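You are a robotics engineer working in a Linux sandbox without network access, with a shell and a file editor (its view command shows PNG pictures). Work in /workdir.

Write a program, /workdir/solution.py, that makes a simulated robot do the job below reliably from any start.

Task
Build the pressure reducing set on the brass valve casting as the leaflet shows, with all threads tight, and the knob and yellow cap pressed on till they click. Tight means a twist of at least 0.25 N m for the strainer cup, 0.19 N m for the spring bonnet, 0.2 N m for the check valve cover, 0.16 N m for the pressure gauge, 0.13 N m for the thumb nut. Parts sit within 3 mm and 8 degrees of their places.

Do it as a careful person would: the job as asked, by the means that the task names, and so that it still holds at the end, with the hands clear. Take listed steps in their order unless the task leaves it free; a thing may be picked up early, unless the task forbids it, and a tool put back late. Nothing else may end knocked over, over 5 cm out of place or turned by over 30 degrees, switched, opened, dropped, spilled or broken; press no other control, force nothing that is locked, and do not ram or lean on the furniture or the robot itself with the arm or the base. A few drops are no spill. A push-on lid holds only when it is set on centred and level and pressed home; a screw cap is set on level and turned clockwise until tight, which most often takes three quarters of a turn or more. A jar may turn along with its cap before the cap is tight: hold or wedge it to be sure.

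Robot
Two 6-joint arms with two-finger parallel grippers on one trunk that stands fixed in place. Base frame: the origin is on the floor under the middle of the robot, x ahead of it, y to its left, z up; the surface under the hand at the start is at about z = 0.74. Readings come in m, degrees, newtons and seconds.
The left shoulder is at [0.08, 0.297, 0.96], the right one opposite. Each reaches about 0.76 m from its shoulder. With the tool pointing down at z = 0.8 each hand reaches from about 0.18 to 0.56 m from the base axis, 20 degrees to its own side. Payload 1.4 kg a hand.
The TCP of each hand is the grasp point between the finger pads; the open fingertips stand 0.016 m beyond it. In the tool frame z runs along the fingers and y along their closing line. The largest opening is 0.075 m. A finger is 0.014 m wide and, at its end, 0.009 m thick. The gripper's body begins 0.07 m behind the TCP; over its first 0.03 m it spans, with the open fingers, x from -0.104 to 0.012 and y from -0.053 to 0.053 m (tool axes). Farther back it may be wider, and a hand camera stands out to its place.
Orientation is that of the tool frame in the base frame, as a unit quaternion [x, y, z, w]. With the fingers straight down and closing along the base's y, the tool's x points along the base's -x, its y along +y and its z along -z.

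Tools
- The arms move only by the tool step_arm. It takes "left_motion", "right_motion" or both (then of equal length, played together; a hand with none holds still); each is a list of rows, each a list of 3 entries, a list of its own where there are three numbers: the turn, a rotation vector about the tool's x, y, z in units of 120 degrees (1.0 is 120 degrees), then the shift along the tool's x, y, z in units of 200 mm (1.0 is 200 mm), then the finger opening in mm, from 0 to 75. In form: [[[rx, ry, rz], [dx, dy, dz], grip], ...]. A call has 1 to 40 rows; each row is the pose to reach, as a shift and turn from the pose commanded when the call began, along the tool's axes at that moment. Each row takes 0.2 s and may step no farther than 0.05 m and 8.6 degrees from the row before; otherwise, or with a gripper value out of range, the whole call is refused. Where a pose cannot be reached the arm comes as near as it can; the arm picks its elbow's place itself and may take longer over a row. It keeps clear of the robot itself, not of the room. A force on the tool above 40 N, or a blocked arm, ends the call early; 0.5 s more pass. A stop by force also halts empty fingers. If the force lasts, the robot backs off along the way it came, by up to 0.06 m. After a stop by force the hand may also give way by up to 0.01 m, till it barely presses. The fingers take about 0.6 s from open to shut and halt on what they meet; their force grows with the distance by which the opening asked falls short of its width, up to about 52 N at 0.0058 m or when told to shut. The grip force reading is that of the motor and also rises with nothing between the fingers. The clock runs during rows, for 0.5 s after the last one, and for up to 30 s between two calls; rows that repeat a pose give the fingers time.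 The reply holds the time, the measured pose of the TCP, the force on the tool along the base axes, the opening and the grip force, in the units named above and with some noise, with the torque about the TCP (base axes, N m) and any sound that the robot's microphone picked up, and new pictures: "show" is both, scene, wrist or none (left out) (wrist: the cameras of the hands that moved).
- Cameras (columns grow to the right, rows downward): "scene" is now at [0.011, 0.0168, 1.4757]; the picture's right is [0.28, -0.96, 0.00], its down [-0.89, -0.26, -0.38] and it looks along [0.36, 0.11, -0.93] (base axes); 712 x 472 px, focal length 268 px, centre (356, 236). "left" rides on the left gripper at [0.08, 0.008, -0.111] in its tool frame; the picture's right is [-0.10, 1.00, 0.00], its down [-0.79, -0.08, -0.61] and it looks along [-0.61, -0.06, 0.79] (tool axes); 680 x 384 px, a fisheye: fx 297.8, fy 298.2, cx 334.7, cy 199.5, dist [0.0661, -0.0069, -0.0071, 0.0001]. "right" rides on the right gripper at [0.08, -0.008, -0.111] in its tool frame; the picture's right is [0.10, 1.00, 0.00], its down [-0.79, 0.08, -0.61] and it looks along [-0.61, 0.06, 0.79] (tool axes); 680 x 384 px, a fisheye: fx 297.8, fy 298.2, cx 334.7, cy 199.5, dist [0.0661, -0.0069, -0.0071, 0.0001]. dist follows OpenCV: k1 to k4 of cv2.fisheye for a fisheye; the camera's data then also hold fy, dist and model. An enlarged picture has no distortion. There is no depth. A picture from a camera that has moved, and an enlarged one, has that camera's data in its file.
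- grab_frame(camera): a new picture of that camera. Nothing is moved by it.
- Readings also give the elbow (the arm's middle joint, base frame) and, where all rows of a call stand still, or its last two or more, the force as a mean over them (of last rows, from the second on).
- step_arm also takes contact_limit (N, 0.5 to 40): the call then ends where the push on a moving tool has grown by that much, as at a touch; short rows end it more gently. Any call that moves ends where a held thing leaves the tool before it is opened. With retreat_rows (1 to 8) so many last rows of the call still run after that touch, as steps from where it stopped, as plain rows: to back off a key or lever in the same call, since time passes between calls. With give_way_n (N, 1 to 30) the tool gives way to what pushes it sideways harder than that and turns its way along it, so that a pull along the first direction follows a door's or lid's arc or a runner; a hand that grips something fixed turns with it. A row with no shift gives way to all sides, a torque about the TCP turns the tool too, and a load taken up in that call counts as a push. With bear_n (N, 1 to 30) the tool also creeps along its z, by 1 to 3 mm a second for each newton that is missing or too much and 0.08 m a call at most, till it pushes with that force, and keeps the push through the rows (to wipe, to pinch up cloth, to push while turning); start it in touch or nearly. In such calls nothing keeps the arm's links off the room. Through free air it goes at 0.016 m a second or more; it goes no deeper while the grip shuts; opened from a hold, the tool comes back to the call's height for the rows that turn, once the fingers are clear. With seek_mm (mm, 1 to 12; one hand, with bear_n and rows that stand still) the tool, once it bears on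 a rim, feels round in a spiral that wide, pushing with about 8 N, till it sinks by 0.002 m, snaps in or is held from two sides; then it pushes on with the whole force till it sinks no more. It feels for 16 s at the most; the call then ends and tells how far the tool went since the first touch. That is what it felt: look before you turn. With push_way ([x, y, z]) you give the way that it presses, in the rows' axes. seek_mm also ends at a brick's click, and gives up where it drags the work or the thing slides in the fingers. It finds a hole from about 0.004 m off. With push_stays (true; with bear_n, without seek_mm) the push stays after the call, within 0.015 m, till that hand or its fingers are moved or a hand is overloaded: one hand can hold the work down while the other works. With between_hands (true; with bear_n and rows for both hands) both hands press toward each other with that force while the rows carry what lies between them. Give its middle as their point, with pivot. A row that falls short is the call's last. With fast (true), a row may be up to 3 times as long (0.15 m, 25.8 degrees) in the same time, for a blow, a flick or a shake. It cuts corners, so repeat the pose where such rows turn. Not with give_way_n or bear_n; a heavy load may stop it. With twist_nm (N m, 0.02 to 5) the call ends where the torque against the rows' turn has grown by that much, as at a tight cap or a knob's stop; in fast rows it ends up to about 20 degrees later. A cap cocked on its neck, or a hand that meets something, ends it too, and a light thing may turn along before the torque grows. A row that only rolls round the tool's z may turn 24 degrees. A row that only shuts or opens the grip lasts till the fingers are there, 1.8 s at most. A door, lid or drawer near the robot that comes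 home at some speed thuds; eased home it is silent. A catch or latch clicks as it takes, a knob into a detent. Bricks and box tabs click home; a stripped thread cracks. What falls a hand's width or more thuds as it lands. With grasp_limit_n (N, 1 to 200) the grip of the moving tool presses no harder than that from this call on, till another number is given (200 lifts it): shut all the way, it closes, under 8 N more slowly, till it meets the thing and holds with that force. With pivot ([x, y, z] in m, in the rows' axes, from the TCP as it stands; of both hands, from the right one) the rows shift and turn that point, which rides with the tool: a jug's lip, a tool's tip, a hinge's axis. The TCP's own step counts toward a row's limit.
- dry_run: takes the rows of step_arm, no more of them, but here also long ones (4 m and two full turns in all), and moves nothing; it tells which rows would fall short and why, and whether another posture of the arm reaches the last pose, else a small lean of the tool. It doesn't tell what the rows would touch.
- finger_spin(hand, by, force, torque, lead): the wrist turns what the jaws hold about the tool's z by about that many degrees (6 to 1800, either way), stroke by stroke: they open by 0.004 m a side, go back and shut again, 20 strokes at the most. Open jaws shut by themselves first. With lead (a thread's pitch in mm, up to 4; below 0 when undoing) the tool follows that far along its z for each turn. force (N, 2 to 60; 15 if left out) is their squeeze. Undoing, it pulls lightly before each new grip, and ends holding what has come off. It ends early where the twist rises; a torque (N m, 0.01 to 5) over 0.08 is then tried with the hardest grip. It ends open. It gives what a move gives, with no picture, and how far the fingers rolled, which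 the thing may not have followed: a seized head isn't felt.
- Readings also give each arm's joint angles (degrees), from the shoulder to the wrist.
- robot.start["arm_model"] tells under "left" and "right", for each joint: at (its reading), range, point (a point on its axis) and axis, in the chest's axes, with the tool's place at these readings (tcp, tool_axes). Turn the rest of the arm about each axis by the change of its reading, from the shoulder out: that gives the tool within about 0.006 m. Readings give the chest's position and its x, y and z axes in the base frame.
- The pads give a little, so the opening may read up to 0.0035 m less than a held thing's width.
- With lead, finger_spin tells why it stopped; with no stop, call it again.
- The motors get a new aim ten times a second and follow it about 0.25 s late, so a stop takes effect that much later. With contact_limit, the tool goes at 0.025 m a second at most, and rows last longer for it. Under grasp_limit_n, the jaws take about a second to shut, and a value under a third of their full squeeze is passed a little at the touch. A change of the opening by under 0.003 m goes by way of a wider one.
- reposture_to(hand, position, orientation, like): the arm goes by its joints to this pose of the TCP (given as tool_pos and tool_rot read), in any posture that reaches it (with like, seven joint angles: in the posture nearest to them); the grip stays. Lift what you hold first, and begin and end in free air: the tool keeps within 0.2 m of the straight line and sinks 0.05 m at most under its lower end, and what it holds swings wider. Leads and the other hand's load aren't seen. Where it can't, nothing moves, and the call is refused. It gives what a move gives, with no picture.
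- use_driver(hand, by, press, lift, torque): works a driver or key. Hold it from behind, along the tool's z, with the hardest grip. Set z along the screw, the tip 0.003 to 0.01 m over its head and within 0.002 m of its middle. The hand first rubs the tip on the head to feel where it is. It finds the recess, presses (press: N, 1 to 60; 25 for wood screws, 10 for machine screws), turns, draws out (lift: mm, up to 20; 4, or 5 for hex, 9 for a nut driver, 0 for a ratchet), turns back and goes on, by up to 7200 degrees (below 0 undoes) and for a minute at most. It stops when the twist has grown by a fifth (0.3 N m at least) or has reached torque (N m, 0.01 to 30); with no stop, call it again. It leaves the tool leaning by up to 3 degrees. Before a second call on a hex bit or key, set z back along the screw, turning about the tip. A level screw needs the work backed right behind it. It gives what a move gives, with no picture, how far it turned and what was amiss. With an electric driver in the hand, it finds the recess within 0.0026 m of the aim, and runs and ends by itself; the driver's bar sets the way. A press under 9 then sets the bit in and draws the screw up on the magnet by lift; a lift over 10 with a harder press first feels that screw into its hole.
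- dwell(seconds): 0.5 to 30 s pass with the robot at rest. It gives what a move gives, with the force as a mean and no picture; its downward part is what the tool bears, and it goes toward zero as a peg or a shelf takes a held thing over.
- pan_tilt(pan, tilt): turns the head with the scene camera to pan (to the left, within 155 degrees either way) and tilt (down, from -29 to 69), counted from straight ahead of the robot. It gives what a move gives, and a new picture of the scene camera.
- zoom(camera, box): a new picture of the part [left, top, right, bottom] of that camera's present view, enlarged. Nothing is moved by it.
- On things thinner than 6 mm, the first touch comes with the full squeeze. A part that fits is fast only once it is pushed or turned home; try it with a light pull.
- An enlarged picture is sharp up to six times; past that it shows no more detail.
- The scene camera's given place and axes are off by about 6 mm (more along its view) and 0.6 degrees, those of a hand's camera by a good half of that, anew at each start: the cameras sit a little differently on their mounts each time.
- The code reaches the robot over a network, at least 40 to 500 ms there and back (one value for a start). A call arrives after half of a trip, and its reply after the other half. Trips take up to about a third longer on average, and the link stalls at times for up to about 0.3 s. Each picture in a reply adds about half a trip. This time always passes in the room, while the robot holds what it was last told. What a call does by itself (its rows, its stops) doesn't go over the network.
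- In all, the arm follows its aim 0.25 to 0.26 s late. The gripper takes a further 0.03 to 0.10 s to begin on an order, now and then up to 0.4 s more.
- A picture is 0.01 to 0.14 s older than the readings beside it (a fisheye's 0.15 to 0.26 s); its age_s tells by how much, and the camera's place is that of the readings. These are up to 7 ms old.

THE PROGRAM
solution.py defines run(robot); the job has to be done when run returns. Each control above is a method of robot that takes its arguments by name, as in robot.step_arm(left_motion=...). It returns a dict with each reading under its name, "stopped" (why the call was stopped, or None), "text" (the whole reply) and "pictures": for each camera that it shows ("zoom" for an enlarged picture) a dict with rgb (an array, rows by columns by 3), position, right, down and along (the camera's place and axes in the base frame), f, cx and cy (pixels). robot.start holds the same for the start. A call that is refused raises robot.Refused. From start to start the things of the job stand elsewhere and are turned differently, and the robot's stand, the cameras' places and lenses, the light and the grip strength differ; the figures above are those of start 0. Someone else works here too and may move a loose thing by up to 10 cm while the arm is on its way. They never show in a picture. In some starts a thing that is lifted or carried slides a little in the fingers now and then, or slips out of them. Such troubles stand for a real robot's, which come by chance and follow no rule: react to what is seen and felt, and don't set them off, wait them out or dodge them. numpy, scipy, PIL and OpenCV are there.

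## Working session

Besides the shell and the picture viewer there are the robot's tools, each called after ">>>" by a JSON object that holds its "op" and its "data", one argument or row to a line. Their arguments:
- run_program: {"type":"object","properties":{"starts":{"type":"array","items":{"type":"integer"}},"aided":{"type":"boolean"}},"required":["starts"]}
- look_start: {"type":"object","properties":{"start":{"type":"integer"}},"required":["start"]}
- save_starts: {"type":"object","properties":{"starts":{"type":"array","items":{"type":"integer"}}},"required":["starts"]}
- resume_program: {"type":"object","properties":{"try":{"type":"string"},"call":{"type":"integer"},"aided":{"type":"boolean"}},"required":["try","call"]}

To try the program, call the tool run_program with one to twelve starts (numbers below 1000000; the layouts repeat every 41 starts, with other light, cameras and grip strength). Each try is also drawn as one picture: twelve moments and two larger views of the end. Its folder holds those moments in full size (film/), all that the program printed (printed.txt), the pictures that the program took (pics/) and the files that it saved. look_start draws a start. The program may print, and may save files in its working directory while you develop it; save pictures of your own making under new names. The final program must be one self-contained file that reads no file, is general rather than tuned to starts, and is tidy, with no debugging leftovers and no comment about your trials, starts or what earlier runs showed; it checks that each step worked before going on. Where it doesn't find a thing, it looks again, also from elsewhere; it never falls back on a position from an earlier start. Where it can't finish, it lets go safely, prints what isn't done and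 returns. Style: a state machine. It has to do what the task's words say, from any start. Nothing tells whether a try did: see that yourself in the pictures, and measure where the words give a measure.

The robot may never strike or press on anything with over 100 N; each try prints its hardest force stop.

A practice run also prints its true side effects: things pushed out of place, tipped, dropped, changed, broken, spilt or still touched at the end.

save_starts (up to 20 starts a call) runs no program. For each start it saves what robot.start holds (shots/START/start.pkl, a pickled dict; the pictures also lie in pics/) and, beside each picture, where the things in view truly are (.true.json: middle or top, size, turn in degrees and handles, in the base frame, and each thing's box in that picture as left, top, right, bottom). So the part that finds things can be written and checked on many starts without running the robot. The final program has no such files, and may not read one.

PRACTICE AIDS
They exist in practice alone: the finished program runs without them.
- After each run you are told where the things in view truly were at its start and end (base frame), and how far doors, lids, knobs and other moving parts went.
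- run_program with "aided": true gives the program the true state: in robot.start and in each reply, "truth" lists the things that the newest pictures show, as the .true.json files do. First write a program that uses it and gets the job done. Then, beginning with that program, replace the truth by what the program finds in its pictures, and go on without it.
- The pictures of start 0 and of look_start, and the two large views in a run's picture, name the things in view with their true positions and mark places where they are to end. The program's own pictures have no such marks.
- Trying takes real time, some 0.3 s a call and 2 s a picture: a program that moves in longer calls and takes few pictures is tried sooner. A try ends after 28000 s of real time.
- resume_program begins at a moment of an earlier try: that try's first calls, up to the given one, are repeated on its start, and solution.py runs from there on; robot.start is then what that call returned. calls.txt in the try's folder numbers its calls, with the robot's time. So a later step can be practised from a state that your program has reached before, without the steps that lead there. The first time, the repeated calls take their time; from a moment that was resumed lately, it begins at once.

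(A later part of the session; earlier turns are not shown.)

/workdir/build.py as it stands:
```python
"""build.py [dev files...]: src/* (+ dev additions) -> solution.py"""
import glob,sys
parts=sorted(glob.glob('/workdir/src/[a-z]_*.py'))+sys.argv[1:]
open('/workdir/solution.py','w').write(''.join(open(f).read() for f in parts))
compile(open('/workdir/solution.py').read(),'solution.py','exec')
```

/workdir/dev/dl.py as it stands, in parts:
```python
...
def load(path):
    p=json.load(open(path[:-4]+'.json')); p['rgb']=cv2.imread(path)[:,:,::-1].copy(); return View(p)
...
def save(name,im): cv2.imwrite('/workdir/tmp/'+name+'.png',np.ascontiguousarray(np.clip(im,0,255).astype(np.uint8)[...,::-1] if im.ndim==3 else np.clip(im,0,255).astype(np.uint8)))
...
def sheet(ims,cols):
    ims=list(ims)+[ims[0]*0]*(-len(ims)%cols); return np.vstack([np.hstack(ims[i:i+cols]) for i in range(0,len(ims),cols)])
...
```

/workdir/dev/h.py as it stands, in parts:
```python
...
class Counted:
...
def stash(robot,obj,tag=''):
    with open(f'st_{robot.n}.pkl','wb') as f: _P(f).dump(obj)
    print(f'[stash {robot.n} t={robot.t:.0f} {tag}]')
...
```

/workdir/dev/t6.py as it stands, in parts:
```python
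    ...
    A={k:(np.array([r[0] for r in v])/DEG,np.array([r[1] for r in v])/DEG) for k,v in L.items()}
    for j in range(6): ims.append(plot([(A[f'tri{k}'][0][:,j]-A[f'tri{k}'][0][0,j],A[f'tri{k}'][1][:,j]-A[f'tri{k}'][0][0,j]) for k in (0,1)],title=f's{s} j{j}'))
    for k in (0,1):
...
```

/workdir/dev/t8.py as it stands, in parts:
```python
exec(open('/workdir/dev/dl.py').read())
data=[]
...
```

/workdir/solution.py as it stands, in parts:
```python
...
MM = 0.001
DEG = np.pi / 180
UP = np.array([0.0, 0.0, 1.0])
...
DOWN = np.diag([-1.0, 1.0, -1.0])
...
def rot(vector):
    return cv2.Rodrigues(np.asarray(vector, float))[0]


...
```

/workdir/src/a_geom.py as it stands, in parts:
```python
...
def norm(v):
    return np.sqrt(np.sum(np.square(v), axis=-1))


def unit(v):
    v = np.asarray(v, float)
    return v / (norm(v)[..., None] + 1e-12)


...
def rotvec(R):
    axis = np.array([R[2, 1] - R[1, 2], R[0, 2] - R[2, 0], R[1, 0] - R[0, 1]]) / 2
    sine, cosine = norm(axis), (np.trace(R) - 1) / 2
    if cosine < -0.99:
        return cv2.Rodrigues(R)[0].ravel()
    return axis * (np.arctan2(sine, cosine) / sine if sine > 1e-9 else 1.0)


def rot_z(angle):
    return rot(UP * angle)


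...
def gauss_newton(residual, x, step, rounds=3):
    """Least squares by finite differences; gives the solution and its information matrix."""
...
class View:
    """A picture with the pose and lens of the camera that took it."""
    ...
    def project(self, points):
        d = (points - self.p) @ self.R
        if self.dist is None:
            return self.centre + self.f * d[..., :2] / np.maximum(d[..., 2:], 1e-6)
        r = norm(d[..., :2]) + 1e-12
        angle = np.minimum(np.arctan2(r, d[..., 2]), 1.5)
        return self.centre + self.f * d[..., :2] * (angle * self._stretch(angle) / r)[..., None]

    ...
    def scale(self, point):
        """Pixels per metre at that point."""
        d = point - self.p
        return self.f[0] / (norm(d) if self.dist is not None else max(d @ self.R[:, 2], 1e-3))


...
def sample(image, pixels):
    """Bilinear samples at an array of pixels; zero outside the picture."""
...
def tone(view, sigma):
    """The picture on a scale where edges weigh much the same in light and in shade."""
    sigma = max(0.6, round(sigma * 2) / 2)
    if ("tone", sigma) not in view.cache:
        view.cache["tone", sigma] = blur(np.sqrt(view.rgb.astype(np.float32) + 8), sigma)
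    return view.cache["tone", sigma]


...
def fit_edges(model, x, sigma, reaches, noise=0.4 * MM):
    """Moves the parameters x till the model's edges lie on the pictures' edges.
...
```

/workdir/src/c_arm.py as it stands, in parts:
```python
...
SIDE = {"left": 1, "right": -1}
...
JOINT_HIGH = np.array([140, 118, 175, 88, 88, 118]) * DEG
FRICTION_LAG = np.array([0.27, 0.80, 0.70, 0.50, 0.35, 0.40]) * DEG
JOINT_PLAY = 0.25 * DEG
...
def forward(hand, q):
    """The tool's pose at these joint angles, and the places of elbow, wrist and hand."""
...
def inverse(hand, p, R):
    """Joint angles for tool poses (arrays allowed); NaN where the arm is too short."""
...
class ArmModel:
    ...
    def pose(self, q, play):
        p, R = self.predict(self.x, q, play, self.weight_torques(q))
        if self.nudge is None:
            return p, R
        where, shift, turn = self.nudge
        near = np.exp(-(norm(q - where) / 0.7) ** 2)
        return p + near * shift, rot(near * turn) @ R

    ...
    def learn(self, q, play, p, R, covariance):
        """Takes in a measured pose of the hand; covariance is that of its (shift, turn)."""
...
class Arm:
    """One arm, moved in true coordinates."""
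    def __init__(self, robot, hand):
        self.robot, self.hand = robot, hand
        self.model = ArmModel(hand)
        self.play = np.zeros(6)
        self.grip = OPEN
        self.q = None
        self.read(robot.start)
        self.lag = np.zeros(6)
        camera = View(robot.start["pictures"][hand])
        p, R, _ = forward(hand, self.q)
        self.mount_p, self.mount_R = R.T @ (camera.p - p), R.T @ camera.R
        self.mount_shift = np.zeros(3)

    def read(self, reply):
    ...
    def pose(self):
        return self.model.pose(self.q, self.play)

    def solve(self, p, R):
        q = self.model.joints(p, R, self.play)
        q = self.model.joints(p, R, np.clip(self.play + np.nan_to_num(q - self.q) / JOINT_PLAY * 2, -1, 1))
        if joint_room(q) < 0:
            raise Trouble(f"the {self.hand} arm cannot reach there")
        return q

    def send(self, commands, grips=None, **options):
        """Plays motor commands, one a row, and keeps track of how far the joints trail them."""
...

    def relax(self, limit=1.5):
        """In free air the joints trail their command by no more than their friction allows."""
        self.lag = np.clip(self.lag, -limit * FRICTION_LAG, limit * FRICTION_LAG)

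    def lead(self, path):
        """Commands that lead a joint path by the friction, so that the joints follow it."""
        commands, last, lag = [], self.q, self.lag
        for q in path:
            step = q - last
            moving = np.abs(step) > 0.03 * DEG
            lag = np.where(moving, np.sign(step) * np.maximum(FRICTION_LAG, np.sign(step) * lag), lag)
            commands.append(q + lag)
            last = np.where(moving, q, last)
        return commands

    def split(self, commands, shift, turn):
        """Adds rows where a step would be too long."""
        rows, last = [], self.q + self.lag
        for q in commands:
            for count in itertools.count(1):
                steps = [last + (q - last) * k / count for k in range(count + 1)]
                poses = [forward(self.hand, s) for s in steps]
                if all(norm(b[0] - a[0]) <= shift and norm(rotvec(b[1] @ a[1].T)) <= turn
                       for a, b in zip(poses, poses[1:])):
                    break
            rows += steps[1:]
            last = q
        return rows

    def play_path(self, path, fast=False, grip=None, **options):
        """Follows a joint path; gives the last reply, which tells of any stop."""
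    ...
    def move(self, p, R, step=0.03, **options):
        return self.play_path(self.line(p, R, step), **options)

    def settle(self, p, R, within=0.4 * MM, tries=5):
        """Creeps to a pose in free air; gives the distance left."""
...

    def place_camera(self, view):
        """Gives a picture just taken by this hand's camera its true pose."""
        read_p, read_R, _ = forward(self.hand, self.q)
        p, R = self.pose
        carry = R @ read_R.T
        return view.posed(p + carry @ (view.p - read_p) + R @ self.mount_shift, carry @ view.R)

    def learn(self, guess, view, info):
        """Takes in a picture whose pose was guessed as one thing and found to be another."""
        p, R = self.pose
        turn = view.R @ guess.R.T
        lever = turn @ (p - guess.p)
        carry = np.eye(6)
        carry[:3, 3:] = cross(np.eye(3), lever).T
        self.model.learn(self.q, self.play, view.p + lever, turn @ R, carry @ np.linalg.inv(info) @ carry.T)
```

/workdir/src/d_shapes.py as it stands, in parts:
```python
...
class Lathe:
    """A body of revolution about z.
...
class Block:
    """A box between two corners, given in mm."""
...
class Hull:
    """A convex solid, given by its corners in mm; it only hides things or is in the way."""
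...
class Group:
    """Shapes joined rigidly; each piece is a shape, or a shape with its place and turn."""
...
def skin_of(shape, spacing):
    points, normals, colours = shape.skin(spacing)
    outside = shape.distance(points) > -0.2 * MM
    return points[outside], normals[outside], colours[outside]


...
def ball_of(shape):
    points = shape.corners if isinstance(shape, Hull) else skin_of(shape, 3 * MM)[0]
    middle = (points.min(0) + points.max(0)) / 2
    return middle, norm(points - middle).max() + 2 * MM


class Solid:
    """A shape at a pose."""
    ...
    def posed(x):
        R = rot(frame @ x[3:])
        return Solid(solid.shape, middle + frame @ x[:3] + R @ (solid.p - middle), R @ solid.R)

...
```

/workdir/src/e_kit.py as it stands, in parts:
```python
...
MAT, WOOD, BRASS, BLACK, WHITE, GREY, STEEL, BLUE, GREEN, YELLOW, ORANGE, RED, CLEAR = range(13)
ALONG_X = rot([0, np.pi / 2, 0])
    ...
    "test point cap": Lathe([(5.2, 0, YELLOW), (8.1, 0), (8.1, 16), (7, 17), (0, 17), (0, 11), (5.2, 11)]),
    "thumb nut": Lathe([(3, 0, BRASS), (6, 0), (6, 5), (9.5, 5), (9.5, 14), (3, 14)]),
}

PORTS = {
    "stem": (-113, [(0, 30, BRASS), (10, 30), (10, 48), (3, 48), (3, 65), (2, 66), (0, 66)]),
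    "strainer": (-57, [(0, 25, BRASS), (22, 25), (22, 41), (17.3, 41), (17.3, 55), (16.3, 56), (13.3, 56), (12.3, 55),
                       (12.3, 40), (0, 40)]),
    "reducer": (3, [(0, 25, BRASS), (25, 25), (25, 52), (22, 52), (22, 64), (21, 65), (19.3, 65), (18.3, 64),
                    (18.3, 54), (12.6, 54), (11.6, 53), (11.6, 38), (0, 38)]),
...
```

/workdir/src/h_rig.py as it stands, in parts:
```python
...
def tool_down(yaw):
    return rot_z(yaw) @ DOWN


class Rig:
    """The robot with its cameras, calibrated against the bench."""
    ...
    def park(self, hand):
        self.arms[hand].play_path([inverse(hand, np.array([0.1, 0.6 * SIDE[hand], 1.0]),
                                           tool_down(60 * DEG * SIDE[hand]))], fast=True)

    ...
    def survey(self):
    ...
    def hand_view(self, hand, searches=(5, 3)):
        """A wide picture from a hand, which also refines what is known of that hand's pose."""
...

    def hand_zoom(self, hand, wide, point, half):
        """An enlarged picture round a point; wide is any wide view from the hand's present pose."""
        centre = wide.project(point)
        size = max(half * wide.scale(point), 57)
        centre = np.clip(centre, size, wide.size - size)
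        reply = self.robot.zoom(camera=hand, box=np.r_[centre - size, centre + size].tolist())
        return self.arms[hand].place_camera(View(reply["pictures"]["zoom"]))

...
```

View /workdir/tmp/fit.png

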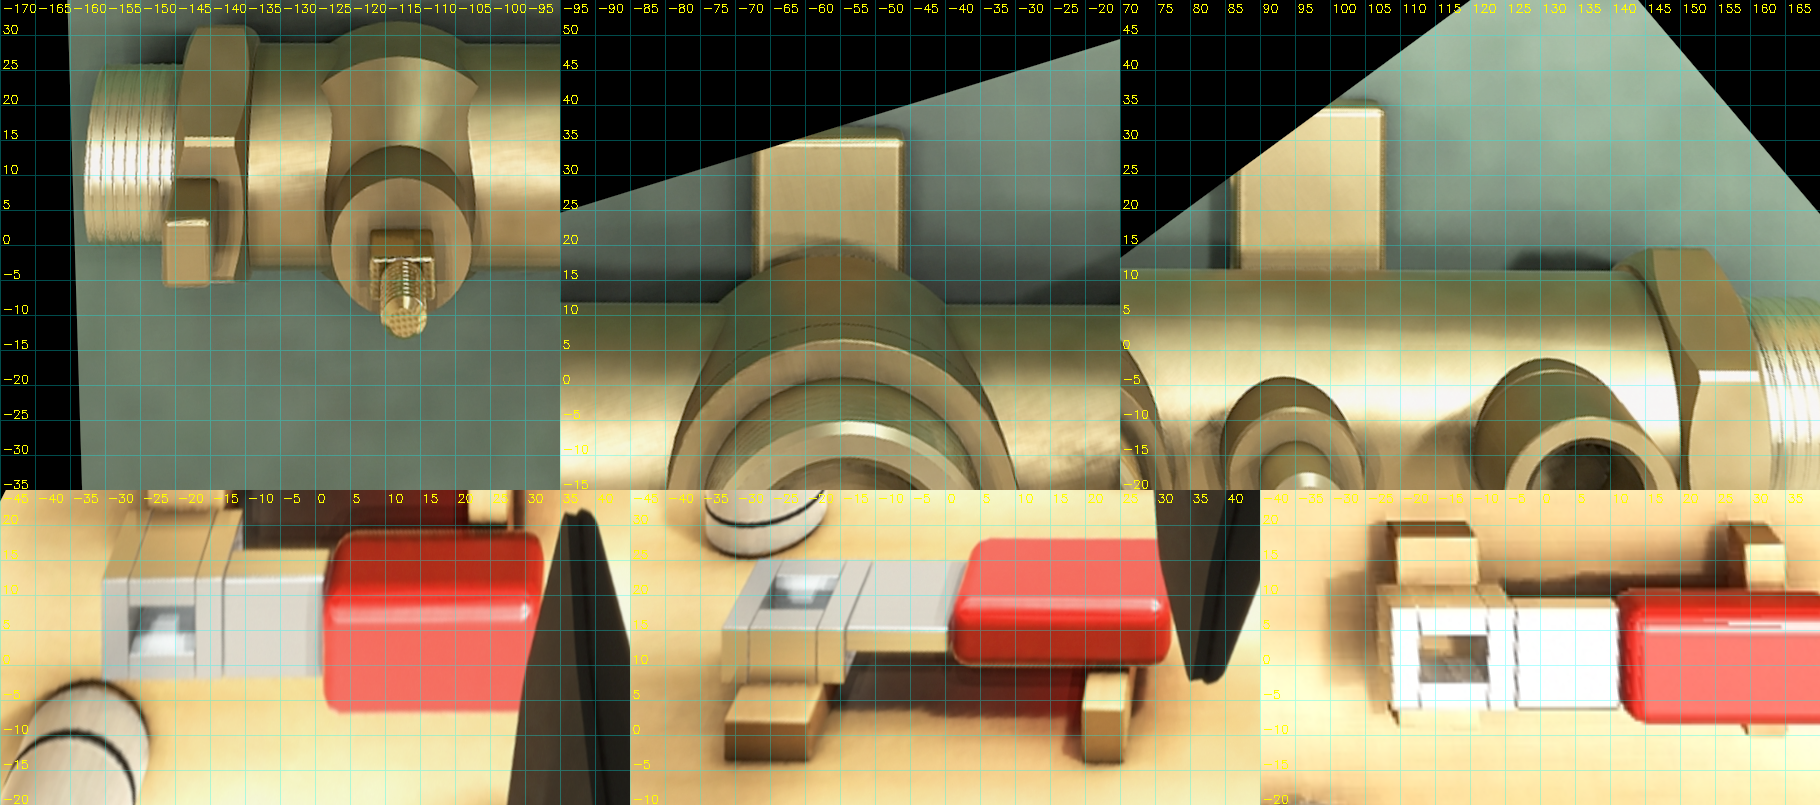

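```bash
cd /workdir && python3 - <<'EOF'
import re
s=open('src/e_kit.py').read()
s=s[:s.index('PORTS = {')]
s=s.replace('''(9.5, 14), (3, 14)]),
}''','''(9.5, 14), (3, 14)]),
    "stop lever": Group(Block((-8.6, -8.6, 0), (-4.8, 8.6, 8), STEEL), Block((4.8, -8.6, 0), (8.6, 8.6, 8), STEEL),
                        Block((-4.8, -8.6, 0), (4.8, -4.8, 8), STEEL), Block((-4.8, 4.8, 0), (4.8, 8.6, 8), STEEL),
                        Block((8.6, -8, 4), (24, 8, 8), STEEL), Block((24, -8.6, 2.5), (56.5, 8.6, 12), RED)),
}''')
s+='''PORTS = {"stem": -113, "strainer": -57, "reducer": 3, "check": 57, "test": 88, "gauge": 122}


def port(name, *profile):
    return Lathe([(0, 20, BRASS), (profile[0][0], 20), *profile]), (PORTS[name] * MM, 0, 0)


CASTING = Group(
    port("stem", (10, 47), (3, 47), (3, 64.5), (1.9, 65.6), (0, 65.6)),
    port("strainer", (21.9, 42.3), (17.4, 42.3), (17.4, 54.5), (16.5, 55.5), (13.8, 55.5), (12.4, 54.2), (12.4, 41), (0, 41)),
    port("reducer", (24, 53.8), (21.4, 53.8), (21.4, 64.3), (20.6, 65.2), (19.2, 65.2), (18.4, 64.2), (18.4, 54.5),
         (12.6, 54.5), (11.6, 53.2), (11.6, 38), (0, 38)),
    port("check", (16.3, 50.3), (12.9, 50.3), (12.9, 60.7), (12.1, 61.5), (11.4, 61.5), (10.3, 60.4), (10.3, 48), (0, 48)),
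    port("test", (8.4, 45.1), (4.6, 45.1), (4.6, 54.2), (3.6, 55.4), (0, 55.4)),
    port("gauge", (10.4, 51.5), (8.1, 51.5), (6.8, 50.4), (6.8, 40), (0, 40)),
    (Lathe([(0, 0, BRASS), (13.3, 0), (13.3, 13), (17.3, 13), (17.3, 312), (13.3, 312), (13.3, 325), (0, 325)]),
     (-0.1615, 0, 0.021), ALONG_X),
    *[(Lathe([(0, 0, BRASS), (21, 0), (21, 10), (0, 10)]), (s * MM, 0, 0.021), ALONG_X) for s in (-148, 141)],
    *[Block((s - 10.3, -36, 0), (s + 10.3, 36, 6), BRASS) for s in (-57, 97)],
    Block((-117.4, -4.4, 47), (-108.6, 4.4, 55), BRASS), Block((-147.5, -4.5, 38), (-140.5, 4.5, 49.5), BRASS))
'''
open('src/e_kit.py','w').write(s)

s=open('src/c_arm.py').read()
s=s.replace("FRICTION_LAG = np.array([0.27, 0.80, 0.70, 0.50, 0.35, 0.40]) * DEG","FRICTION_LAG = np.array([0.22, 0.55, 0.35, 0.38, 0.36, 0.30]) * DEG")
a=s.index("    def lead(self, path):"); b=s.index("    def split(")
s=s[:a]+'''    def lead(self, path):
        """Commands that lead a joint path by the friction, so that the joints follow it."""
        commands, last, lag = [], self.q, self.lag
        for q in path:
            step = q - last
            lag = lag + (np.sign(step) * FRICTION_LAG - lag) * (1 - np.exp(-np.abs(step) / (0.7 * DEG)))
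            commands.append(q + lag)
            last = q
        return commands

'''+s[b:]
s=s.replace("def relax(self, limit=1.5):","def relax(self, limit=2.5):")
s=s.replace('''        self.mount_p, self.mount_R = R.T @ (camera.p - p), R.T @ camera.R
        self.mount_shift = np.zeros(3)
''','''        self.mount_p, self.mount_R = R.T @ (camera.p - p), R.T @ camera.R
''')
a=s.index("    def place_camera("); b=s.index("    def learn(self, guess")
s=s[:a]+'''    def place_camera(self, view):
        """Gives a picture just taken by this hand's camera its true pose."""
        p, R = self.pose
        return view.posed(p + R @ self.mount_p, R @ forward(self.hand, self.q)[1].T @ view.R)

'''+s[b:]
open('src/c_arm.py','w').write(s)
EOF
cat > src/f_hand.py <<'EOF'


# ---------------------------------------------------------------- the gripper

FINGERTIP = 16 * MM
FINGER_OUTLINE = np.array([[(5.4, 6.5, -3.2), (5.4, 3.3, 14.8)], [(5.4, 0, 14.8), (-5.0, 0, 14.8)],
                           [(-5.0, 0, 14.8), (-23.2, 0.5, -3.2)]]) * MM


def finger(side):
    """One finger in the tool frame, with its pad on the plane y = 0."""
    levels = [(15.5, -5.2, 3.4), (-5, -25, 7), (-36, -56, 22), (-50, -92, 28), (-62, -92, 28)]
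    return Group(*[Hull([(x, side * y, z) for z, back, thick in pair for x in (5.6, back) for y in (0, thick)])
                   for pair in zip(levels, levels[1:])])


FINGERS = {side: finger(side) for side in (-1, 1)}


def fingers_at(p, R, width):
    """The fingers' pieces for a tool pose and an opening in mm."""
    return [Solid(piece.shape, p + R[:, 1] * side * width * MM / 2, R)
            for side, group in FINGERS.items() for piece in group.pieces]


def find_mount(view, width):
    """The camera's true place in the tool frame, from a picture of the open fingers in that frame."""
    share = np.linspace(0.12, 0.88, 14)[:, None]
    line = np.concatenate([a + share * (b - a) for a, b in FINGER_OUTLINE]) + [0, width * MM / 2, 0]
    along = np.repeat(unit(FINGER_OUTLINE[:, 1] - FINGER_OUTLINE[:, 0]), len(share), 0)
    image, pixels = tone(view, 2.0), []
    shifts = np.stack(np.meshgrid(*[np.arange(-70, 71, 2)] * 2), -1).reshape(-1, 1, 2)
    for mirror in ([1, 1, 1], [1, -1, 1]):
        guess = view.project(line * mirror)
        normals = 2 * unit(view.project((line + 1e-4 * along) * mirror) - guess)[:, ::-1] * [1, -1]
        contrast = norm(sample(image, guess + shifts + normals) - sample(image, guess + shifts - normals))
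        pixels.append(guess + shifts[np.minimum(contrast, 1.2).mean(1).argmax()])
    points, tangents = (np.r_[v, v * [1, -1, 1]] for v in (line, along))
    p = gauss_newton(lambda p: (view.posed(p, view.R).project(points) - np.concatenate(pixels)).ravel(),
                     view.p, np.full(3, 1e-5))[0]
    p, met, _ = fit_edges(lambda _: [(lambda p: (view.posed(p, view.R), points), tangents, None)],
                          p, [4 * MM] * 3, np.array([1, 0.6, 0.4]) * MM)
    return p if met > 0.6 and norm(p - view.p) < 14 * MM else None
EOF
python3 - <<'EOF'
s=open('/workdir/src/d_shapes.py').read()
s=s.replace("    points = shape.corners if isinstance(shape, Hull) else skin_of(shape, 3 * MM)[0]","    points = shape.corners if isinstance(shape, Hull) else skin_of(shape, 3 * MM)[0]")
open('/workdir/src/d_shapes.py','w').write(s)
s=open('/workdir/src/h_rig.py').read()
a=s.index("    def hand_zoom(")
s=s[:a]+'''    def hand_zoom(self, hand, point, half):
        """An enlarged picture round a point."""
        arm = self.arms[hand]
        p, R = arm.pose
        wide = arm.camera.posed(p + R @ arm.mount_p, R @ arm.mount_R)
        size = np.clip(half * wide.scale(point), 57, 190)
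        centre = np.clip(wide.project(point), size, wide.size - size)
        reply = self.robot.zoom(camera=hand, box=np.r_[centre - size, centre + size].tolist())
        return arm.place_camera(View(reply["pictures"]["zoom"]))

    def find_fingers(self, hand):
        arm = self.arms[hand]
        p, R = arm.pose
        view = self.hand_zoom(hand, p + R[:, 2] * 5 * MM, 0.062)
        mount = find_mount(view.posed(arm.mount_p, R.T @ view.R), arm.width)
        if mount is not None:
            arm.mount_p = mount
        return mount is not None

    def calibrate(self, hand):
        arm, side, found, fingers = self.arms[hand], SIDE[hand], 0, False
        for x, y, z, yaw, pitch in ((0.38, 0.40, 0.96, 0, 0), (0.36, 0.36, 0.95, 70, 0),
                                    (0.38, 0.30, 0.95, -70, 0), (0.44, 0.30, 0.96, 0, -25),
                                    (0.33, 0.08, 0.95, -40, 0)):
            R = rot_z(yaw * side * DEG) @ rot([0, pitch * DEG, 0]) @ DOWN
            arm.play_path([arm.solve(np.array([x, y * side, z]), R)], fast=True)
            fingers = fingers or self.find_fingers(hand)
            found += self.hand_view(hand, (36, 8, 3) if found < 3 else (14, 5, 3))[1]
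        return found, fingers
'''
open('/workdir/src/h_rig.py','w').write(s)
s=open('/workdir/src/c_arm.py').read()
s=s.replace('''        camera = View(robot.start["pictures"][hand])
        p, R, _ = forward(hand, self.q)
        self.mount_p, self.mount_R = R.T @ (camera.p - p), R.T @ camera.R''','''        self.camera = View(robot.start["pictures"][hand])
        p, R, _ = forward(hand, self.q)
        self.mount_p, self.mount_R = R.T @ (self.camera.p - p), R.T @ self.camera.R''')
open('/workdir/src/c_arm.py','w').write(s)
EOF
cat > dev/x_touch.py <<'EOF'
def run(robot):
    robot=Counted(robot); rig=Rig(robot); tiles=rig.survey()
    T=robot.start['truth']; T={o['name']:o for o in T}
    off=rig.board.centre-(np.array(T['strainer mesh']['centre'])-[0.1,0.14,0]); off[2]=0
    for hand in ('left','right'):
        print(hand,rig.calibrate(hand),rig.arms[hand].mount_p*1000)
        if hand=='left': rig.park(hand)
    stash(robot,(rig,T,off,tiles),'calibrated')
    arm=rig.arms['right']; X=np.array([0.34,-0.30,0.756])
    def say(t,r=None):
        p,R=arm.pose; print(t,(p-X)*1000,rotvec(R@R0.T)/DEG,'F',arm.force,'T',arm.torque,r and r['stopped'])
    for yaw in (0,70):
        R0=tool_down(yaw*DEG)
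        arm.move(X+UP*0.1,R0,grip=30); rig.hand_view('right'); arm.move(X+UP*0.012,R0); arm.settle(X+UP*0.008,R0); say('hover')
        for lim in (2,5,9):
            r=arm.move(X-UP*0.02,R0,step=0.004,contact_limit=lim); say(f'limit {lim}',r)
            if lim==5 and yaw==0: print(r['text'][-420:])
            arm.lag=np.zeros(6); arm.move(X+UP*0.02,R0); say(' up'); arm.move(X+UP*0.008,R0); say(' hover')
        for k in range(9):
            p,R,_=forward('right',arm.q+arm.lag); r=arm.send([inverse('right',p-UP*0.003,R)]); say(f'push {3*k+3}',r)
        arm.move(X+UP*0.02,R0); say(' up'); arm.move(X+UP*0.004,R0)
        for b in (3,10,20):
            r=arm.send([arm.q+arm.lag]*10,bear_n=b); say(f'bear {b}',r)
        print(r['text'][-420:])
        arm.move(X+UP*0.03,R0); say(' up')
EOF
python3 build.py dev/h.py dev/x_touch.py
```

```text
(no output)
```

>>> {"op": "run_program", "data": {
  "starts": [1],
  "aided": true
}}

```text
start 1: the program ran to its end; ended at 110 s after 102 calls; force stops 0; side effects: none; picture: runs/012_start1/film.png
truly, at the start (base frame, m): valve casting middle [0.465, -0.198, 0.773], turned 86.0 degrees; strainer mesh middle [0.552, 0.32, 0.794], turned -90.0 degrees; cup seal middle [0.414, 0.32, 0.766], turned -90.0 degrees; reducer cartridge middle [0.48, 0.389, 0.757], turned 51.0 degrees; diaphragm middle [0.414, 0.25, 0.771], turned -90.0 degrees; slip ring middle [0.372, 0.4, 0.745], turned -157.0 degrees; coil spring middle [0.339, 0.325, 0.774], turned -102.0 degrees; spring plate middle [0.363, 0.013, 0.763], turned -54.0 degrees; check valve middle [0.387, 0.182, 0.772], turned -28.0 degrees; fibre washer middle [0.414, 0.11, 0.766], turned -90.0 degrees; stop lever middle [0.35, 0.224,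 0.766], turned -90.0 degrees; strainer cup middle [0.541, 0.098, 0.785], turned 9.0 degrees; spring bonnet middle [0.58, 0.261, 0.791], turned 46.0 degrees; setting knob middle [0.538, 0.394, 0.749], turned 76.0 degrees; check valve cover middle [0.352, -0.162, 0.753], turned 94.0 degrees; test point cap middle [0.3, 0.236, 0.748], turned 105.0 degrees
truly, at the end (base frame, m): valve casting middle [0.465, -0.198, 0.773], turned 86.0 degrees; strainer mesh middle [0.552, 0.32, 0.794], turned -90.0 degrees; cup seal middle [0.414, 0.32, 0.766], turned -90.0 degrees; reducer cartridge middle [0.48, 0.389, 0.757], turned 51.0 degrees; diaphragm middle [0.414, 0.25, 0.771], turned -90.0 degrees; slip ring middle [0.372, 0.4, 0.745], turned -157.0 degrees; coil spring middle [0.339, 0.325, 0.774], turned -102.0 degrees; spring plate middle [0.363, 0.013, 0.763], turned -54.0 degrees; check valve middle [0.387, 0.182, 0.772], turned -28.0 degrees; fibre washer middle [0.414, 0.11, 0.766], turned -90.0 degrees; stop lever middle [0.35, 0.224, 0.766], turned -90.0 degrees; strainer cup middle [0.541, 0.098, 0.785], turned 9.0 degrees; spring bonnet middle [0.58, 0.261, 0.791], turned 46.0 degrees; setting knob middle [0.538, 0.394, 0.749], turned 76.0 degrees; check valve cover middle [0.352, -0.162, 0.753], turned 94.0 degrees; test point cap middle [0.3, 0.236, 0.748], turned 105.0 degrees
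0.8  0.2] T [ 0.   -0.01  0.  ] stopped in row 5 (right hand): the force on the tool changed by as much as was asked; the commanded pose now lies on the row's line, as far along as the tool got
 up [-5.59 -1.62 18.96] [-0.04  0.83 -0.16] F [-1.3 -0.1 -2. ] T [-0.06 -0.06 -0.01] None
 hover [ 0.42 -0.47 10.76] [ 0.01 -0.1   0.02] F [-2.4 -1.8  0.9] T [0.01 0.02 0.03] None
limit 9 [ 0.92 -0.5   0.88] [-0.14  0.12  0.02] F [-2.  -0.7  0. ] T [-0.05 -0.04  0.03] stopped in row 6 (right hand): the force on the tool changed by as much as was asked; the commanded pose now lies on the row's line, as far along as the tool got
 up [-4.83 -0.39 19.08] [-0.11  0.74  0.13] F [ 0.3 -0.5 -2.6] T [-0.02 -0.05  0.02] None
 hover [-0.07  0.08  9.02] [0.08 0.12 0.01] F [-2.7 -0.6  1.4] T [-0.02  0.06  0.01] None
push 3 [-0.21  0.2   6.11] [0.11 0.25 0.03] F [-1.9  0.2  1.8] T [0.   0.05 0.02] None
push 6 [0.3  0.21 3.03] [ 0.06  0.35 -0.06] F [-3.3  0.8  1.8] T [-0.04  0.02  0.02] None
push 9 [1.55 0.4  0.75] [ 0.11  0.05 -0.03] F [-0.5 -0.7  2.5] T [ 0.04 -0.03  0.04] None
push 12 [1.62 0.41 0.44] [ 0.11  0.05 -0.03] F [-2.2 -0.1  6.1] T [ 0.05 -0.04  0.04] None
push 15 [1.64 0.4  0.25] [ 0.11  0.05 -0.03] F [-2.9 -0.1  7. ] T [ 0.04 -0.17  0.07] None
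push 18 [1.7  0.34 0.23] [ 0.11  0.05 -0.04] F [-2.6  1.8 12. ] T [-0.01 -0.16  0.01] None
push 21 [ 1.72 -0.08  0.  ] [-0.07  0.02 -0.21] F [-5.3  0.4 14.2] T [ 0.06 -0.2   0.1 ] None
push 24 [ 1.75 -0.08 -0.28] [-0.07  0.01 -0.2 ] F [-5.8  0.8 17.4] T [ 0.07 -0.33  0.14] None
push 27 [ 2.   -0.13 -0.58] [-0.58  0.22 -0.36] F [-5.5  0.8 19. ] T [ 0.04 -0.35  0.15] None
 up [-5.4  -0.21 16.12] [-0.45  1.33 -0.14] F [ 2.8  1.4 -1.6] T [-0.06 -0.05 -0.04] None
bear 3 [-2.8   1.34  0.64] [0.14 0.32 0.05] F [-1.3  0.7  7.2] T [ 0.01 -0.1  -0.01] None
bear 10 [-2.71  1.35  0.14] [0.14 0.32 0.05] F [-3.7  0.  12.8] T [ 0.02 -0.23  0.06] None
bear 20 [-2.77  0.78 -0.73] [-0.09  0.39  0.01] F [-5.9  1.6 22.8] T [ 0.04 -0.46  0.13] None
rce: [-5.06, 1.9, 20.77]
right_torque: [0.04, -0.46, 0.13]
right_grip_width: 0.0294
right_grasp_force: 0.0
right_joint angles: [7.5, 26.0, 0.0, 131.4, 23.2, 88.8, -64.1]
right_elbow: [0.1962, -0.2816, 1.1956]
right joints allow a turn about the tool's z of: [190.0, -50.0]
chest position: [-0.0004, 0.0002, 0.9601]
chest axes: [[1.0, 0.0, 0.0003], [0.0, 1.0, -0.0003], [-0.0003, 0.0003, 1.0]]
head pan, tilt: [0.0, 62.0]
 up [-5.14  0.39  5.37] [0.24 0.98 0.02] F [ 0.1  1.4 -3.5] T [-0.06 -0.06 -0.05] None
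```

```bash
cd /workdir && cut -c1-150 runs/012_start1/printed.txt | head -42
```

```text
left (5, True) [  78.27    5.29 -111.05]
right (5, True) [  81.76   -6.6  -111.71]
[stash 38 t=37 calibrated]
hover [-2.73 -0.44  6.85] [ 0.01  0.56 -0.  ] F [-2.   0.4 -1.6] T [ 0.05 -0.04  0.04] None
limit 2 [ 0.35 -0.59  6.31] [ 0.02 -0.04  0.05] F [-0.8  0.   0.1] T [-0.03 -0.04 -0.05] stopped in row 2 (right hand): the force on the tool changed 
 up [-4.41  0.47 16.71] [-0.12  1.36  0.  ] F [ 0.5 -1.  -2.3] T [ 0.   -0.06  0.01] None
 hover [4.72 0.36 9.82] [-0.18 -0.65 -0.03] F [ 2.6 -0.4  1.3] T [0.02 0.04 0.02] None
limit 5 [0.5  0.25 2.03] [-0.12  0.12 -0.01] F [-0.2 -0.2 -0.1] T [-0.03 -0.05  0.03] stopped in row 4 (right hand): the force on the tool changed by 
1, 26.5, 88.7, -2.7]
right_elbow: [0.211, -0.3045, 1.1898]
right joints allow a turn about the tool's z of: [120.0, -120.0]
chest position: [-0.0001, -0.0001, 0.9601]
chest axes: [[1.0, 0.0, 0.0], [0.0, 1.0, 0.0], [0.0, 0.0, 1.0]]
head pan, tilt: [0.0, 62.0]
stopped in row 4 (right hand): the force on the tool changed by as much as was asked; the commanded pose now lies on the row's line, as far along as t
 up [-3.88  0.29 18.77] [ 0.01  0.93 -0.08] F [-0.4  0.6 -1.7] T [-0.07 -0.06 -0.04] None
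 hover [2.82 0.15 8.65] [-0.03 -0.42 -0.06] F [-1.6 -0.2  2.7] T [-0.01  0.04 -0.01] None
limit 9 [-0.68  0.1   1.83] [-0.04  0.23 -0.11] F [-1.5  0.4  0.6] T [-0.05 -0.05 -0.01] stopped in row 6 (right hand): the force on the tool changed 
 up [-2.57  0.14 17.49] [0.12 1.16 0.35] F [-1.  -0.4 -1.7] T [-0.02 -0.07 -0.01] None
 hover [ 3.22 -0.77 10.16] [ 0.17 -0.29  0.21] F [2.3 0.3 1.4] T [-0.02  0.07  0.  ] None
push 3 [ 0.68 -0.8   5.91] [0.17 0.26 0.21] F [1.  0.1 1.8] T [-0.03  0.02 -0.01] None
push 6 [ 1.32 -0.78  3.22] [0.17 0.26 0.2 ] F [-0.1  0.5  2.7] T [0.03 0.02 0.02] None
push 9 [ 1.28 -0.69  1.44] [0.17 0.25 0.17] F [-1.2  0.6  5.5] T [-0.06  0.02  0.02] None
push 12 [ 1.29 -0.72  1.34] [0.17 0.25 0.18] F [-1.   0.1  6.1] T [-0.05 -0.06  0.06] None
push 15 [ 1.3  -0.82  1.14] [0.17 0.25 0.12] F [-0.7  1.   7.3] T [-0.1   0.02  0.05] None
push 18 [ 1.31 -0.92  0.95] [0.17 0.25 0.11] F [-1.   1.6 10.4] T [-0.17 -0.01  0.04] None
push 21 [ 1.49 -0.89  0.74] [0.17 0.25 0.1 ] F [-1.3  0.3 14. ] T [-0.21 -0.1   0.04] None
push 24 [ 1.5  -1.05  0.65] [0.1  0.25 0.09] F [-2.9  1.  15.9] T [-0.26 -0.18  0.04] None
push 27 [ 1.51 -0.99  0.35] [0.1  0.25 0.08] F [-2.6  1.2 17.9] T [-0.28 -0.17  0.03] None
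 up [-8.51 -0.6  18.34] [0.15 1.82 0.21] F [ 3.  -0.4 -0.9] T [-0.01 -0.05  0.05] None
bear 3 [-2.46 -0.46  1.56] [0.16 0.7  0.23] F [-0.6  0.3  6.4] T [-0.06  0.   -0.01] None
bear 10 [-2.25 -0.24  0.96] [0.09 0.69 0.19] F [-2.2 -0.8 12.8] T [-0.18 -0.11  0.05] None
bear 20 [-1.59 -0.74 -0.16] [-0.11  1.01  0.1 ] F [-2.   1.3 20.4] T [-0.31 -0.15  0.05] None
: [-2.58, 0.49, 19.91]
right_torque: [-0.31, -0.15, 0.05]
right_grip_width: 0.0302
right_grasp_force: 0.0
right_joint angles: [-1.5, 30.6, 0.0, 123.6, 27.3, 88.7, -3.0]
right_elbow: [0.2168, -0.3033, 1.1884]
right joints allow a turn about the tool's z of: [120.0, -120.0]
chest position: [-0.0003, 0.0001, 0.9601]
chest axes: [[1.0, 0.0, 0.0002], [0.0, 1.0, -0.0003], [-0.0002, 0.0003, 1.0]]
```

```bash
cd /workdir && cat > dev/x_fric3.py <<'EOF'
def run(robot):
    robot=Counted(robot); L=[]; rng=np.random.default_rng(int(robot.start['left_tool_pos'][0]*1e4))
    for hand in ('right','left'):
        arm=Arm(robot,hand); s=SIDE[hand]
        def go(p,R):
            q0,l0=arm.q,arm.lag; q=inverse(hand,p,R); rows=arm.split(arm.lead([q]),0.045,8*DEG); arm.send(rows); L.append((hand,q0,l0,q,rows[-1],arm.q,len(rows)))
        for i in range(6):
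            p=np.array([rng.uniform(.27,.48),s*rng.uniform(.2,.4),rng.uniform(0.87,0.92)]); R=tool_down(rng.uniform(-1,1))
            go(p,R)
            for d in ((0,0,20),(0,0,-10),(0,0,-20),(0,0,-25),(0,0,10),(0,0,30),(20,10,0),(-20,-10,0),(0,20,10),(0,0,0),(0,0,-10),(0,0,0)):
                go(p+np.array(d)*MM,R)
        arm.play_path([inverse(hand,np.array([0.2,0.55*s,1.0]),tool_down(0))])
    pickle.dump(L,open('L.pkl','wb')); print(robot.n,robot.t)
EOF
python3 build.py dev/h.py dev/x_fric3.py
```

```text
(no output)
```

>>> {"op": "run_program", "data": {
  "starts": [1,4]
}}

```text
start 1: the program ran to its end; ended at 153 s after 158 calls; force stops 0; side effects: none; picture: runs/013_start1/film.png
truly, at the start (base frame, m): valve casting middle [0.465, -0.198, 0.773], turned 86.0 degrees; strainer mesh middle [0.552, 0.32, 0.794], turned -90.0 degrees; cup seal middle [0.414, 0.32, 0.766], turned -90.0 degrees; reducer cartridge middle [0.48, 0.389, 0.757], turned 51.0 degrees; diaphragm middle [0.414, 0.25, 0.771], turned -90.0 degrees; slip ring middle [0.372, 0.4, 0.745], turned -157.0 degrees; coil spring middle [0.339, 0.325, 0.774], turned -102.0 degrees; spring plate middle [0.363, 0.013, 0.763], turned -54.0 degrees; check valve middle [0.387, 0.182, 0.772], turned -28.0 degrees; fibre washer middle [0.414, 0.11, 0.766], turned -90.0 degrees; stop lever middle [0.35, 0.224, 0.766], turned -90.0 degrees; strainer cup middle [0.541, 0.098, 0.785], turned 9.0 degrees; spring bonnet middle [0.58, 0.261, 0.791], turned 46.0 degrees; setting knob middle [0.538, 0.394, 0.749], turned 76.0 degrees; check valve cover middle [0.352, -0.162, 0.753], turned 94.0 degrees; test point cap middle [0.3, 0.236, 0.748], turned 105.0 degrees
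truly, at the end (base frame, m): valve casting middle [0.465, -0.198, 0.773], turned 86.0 degrees; strainer mesh middle [0.552, 0.32, 0.794], turned -90.0 degrees; cup seal middle [0.414, 0.32, 0.766], turned -90.0 degrees; reducer cartridge middle [0.48, 0.389, 0.757], turned 51.0 degrees; diaphragm middle [0.414, 0.25, 0.771], turned -90.0 degrees; slip ring middle [0.372, 0.4, 0.745], turned -157.0 degrees; coil spring middle [0.339, 0.325, 0.774], turned -102.0 degrees; spring plate middle [0.363, 0.013, 0.763], turned -54.0 degrees; check valve middle [0.387, 0.182, 0.772], turned -28.0 degrees; fibre washer middle [0.414, 0.11, 0.766], turned -90.0 degrees; stop lever middle [0.35, 0.224, 0.766], turned -90.0 degrees; strainer cup middle [0.541, 0.098, 0.785], turned 9.0 degrees; spring bonnet middle [0.58, 0.261, 0.791], turned 46.0 degrees; setting knob middle [0.538, 0.394, 0.749], turned 76.0 degrees; check valve cover middle [0.352, -0.162, 0.753], turned 94.0 degrees; test point cap middle [0.3, 0.236, 0.748], turned 105.0 degrees
158 152.7

start 4: the program ran to its end; ended at 204 s after 158 calls; force stops 0; side effects: none; picture: runs/013_start4/film.png
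truly, at the start (base frame, m): valve casting middle [0.41, -0.198, 0.773], turned -86.0 degrees; strainer mesh middle [0.552, 0.37, 0.794], turned -90.0 degrees; cup seal middle [0.414, 0.37, 0.766], turned -90.0 degrees; reducer cartridge middle [0.624, 0.403, 0.757], turned 117.0 degrees; diaphragm middle [0.414, 0.3, 0.771], turned -90.0 degrees; slip ring middle [0.346, 0.033, 0.745], turned -125.0 degrees; coil spring middle [0.453, 0.46, 0.76], turned -1.0 degrees; spring plate middle [0.293, 0.291, 0.749], turned -87.0 degrees; check valve middle [0.558, 0.288, 0.772], turned -85.0 degrees; fibre washer middle [0.414, 0.16, 0.766], turned -90.0 degrees; stop lever middle [0.35, 0.274, 0.766], turned -90.0 degrees; strainer cup middle [0.547, 0.233, 0.785], turned -168.0 degrees; spring bonnet middle [0.449, 0.0, 0.762], turned -179.0 degrees; setting knob middle [0.516, 0.432, 0.749], turned 57.0 degrees; check valve cover middle [0.322, -0.036, 0.753], turned -14.0 degrees; test point cap middle [0.534, -0.192, 0.748], turned -158.0 degrees
truly, at the end (base frame, m): valve casting middle [0.41, -0.198, 0.773], turned -86.0 degrees; strainer mesh middle [0.552, 0.37, 0.794], turned -90.0 degrees; cup seal middle [0.414, 0.37, 0.766], turned -90.0 degrees; reducer cartridge middle [0.624, 0.403, 0.757], turned 117.0 degrees; diaphragm middle [0.414, 0.3, 0.771], turned -90.0 degrees; slip ring middle [0.346, 0.033, 0.745], turned -125.0 degrees; coil spring middle [0.453, 0.46, 0.76], turned -1.0 degrees; spring plate middle [0.293, 0.291, 0.749], turned -87.0 degrees; check valve middle [0.558, 0.288, 0.772], turned -85.0 degrees; fibre washer middle [0.414, 0.16, 0.766], turned -90.0 degrees; stop lever middle [0.35, 0.274, 0.766], turned -90.0 degrees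; strainer cup middle [0.547, 0.233, 0.785], turned -168.0 degrees; spring bonnet middle [0.449, 0.0, 0.762], turned -179.0 degrees; setting knob middle [0.516, 0.432, 0.749], turned 57.0 degrees; check valve cover middle [0.322, -0.036, 0.753], turned -14.0 degrees; test point cap middle [0.534, -0.192, 0.748], turned -158.0 degrees
158 203.7
```

```bash
cd /workdir && cat > dev/t9.py <<'EOF'
exec(open('/workdir/dev/dl.py').read())
ims=[]
def scatter(series,title,w=330,h=250,xr=6,yr=1.6):
    im=np.full((h,w,3),255,np.uint8); f=lambda x,y:(int(w/2+np.clip(x/xr,-1,1)*w*.48),int(h/2-y/yr*h/2))
    for y in np.arange(-1.5,1.6,.5): cv2.line(im,f(-xr,y),f(xr,y),(210,210,210))
    cv2.line(im,f(0,-yr),f(0,yr),(210,210,210))
    for k,(X,Y) in enumerate(series):
        for x,y in zip(X,Y): cv2.circle(im,f(x,y),2,[(200,0,0),(0,0,220)][k],-1)
    cv2.putText(im,title,(2,12),0,.45,(0,0,0)); return im
for s in (1,4):
    L=pickle.load(open(f'/workdir/runs/013_start{s}/L.pkl','rb'))
    for j in range(6):
        ims.append(scatter([([(r[5][j]-r[1][j])/DEG for r in L if r[0]==h],[(r[4][j]-r[5][j])/DEG for r in L if r[0]==h]) for h in SIDE],f's{s} j{j}'))
    E=np.array([forward(r[0],r[5])[0]-forward(r[0],r[3])[0] for r in L]).reshape(-1,13,3)*1000; print(E.mean(0).T,'\n',E.std(0).mean(0))
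save('fric',sheet(ims,6))
EOF
python3 dev/t9.py
```

```text
[[-0.4  -2.56  0.9   0.14 -0.08 -3.38 -1.57 -0.38  1.2  -1.54  1.54  0.89 -3.89]
 [-0.36 -0.03 -0.04 -0.02  0.07 -0.23  0.06 -1.56 -0.03 -0.25  0.33 -0.23 -0.41]
 [-0.11 -3.16  2.39  0.55  0.74 -3.63 -2.33 -0.15 -0.44 -0.02  0.25  1.04 -4.57]] 
 [1.22 1.07 1.65]
[[-0.41 -2.37  1.05 -0.32  0.54 -2.57 -2.22 -0.94  1.16 -1.84  1.45  0.28 -3.67]
 [-0.56 -0.05 -0.16 -0.01 -0.    0.27 -0.03 -0.31  0.19  0.05  0.36 -0.55 -0.05]
 [ 0.34 -2.9   2.45  0.68  0.82 -2.82 -1.64  0.4   0.4   0.72  1.69  0.71 -3.83]] 
 [0.95 0.74 1.19]
```

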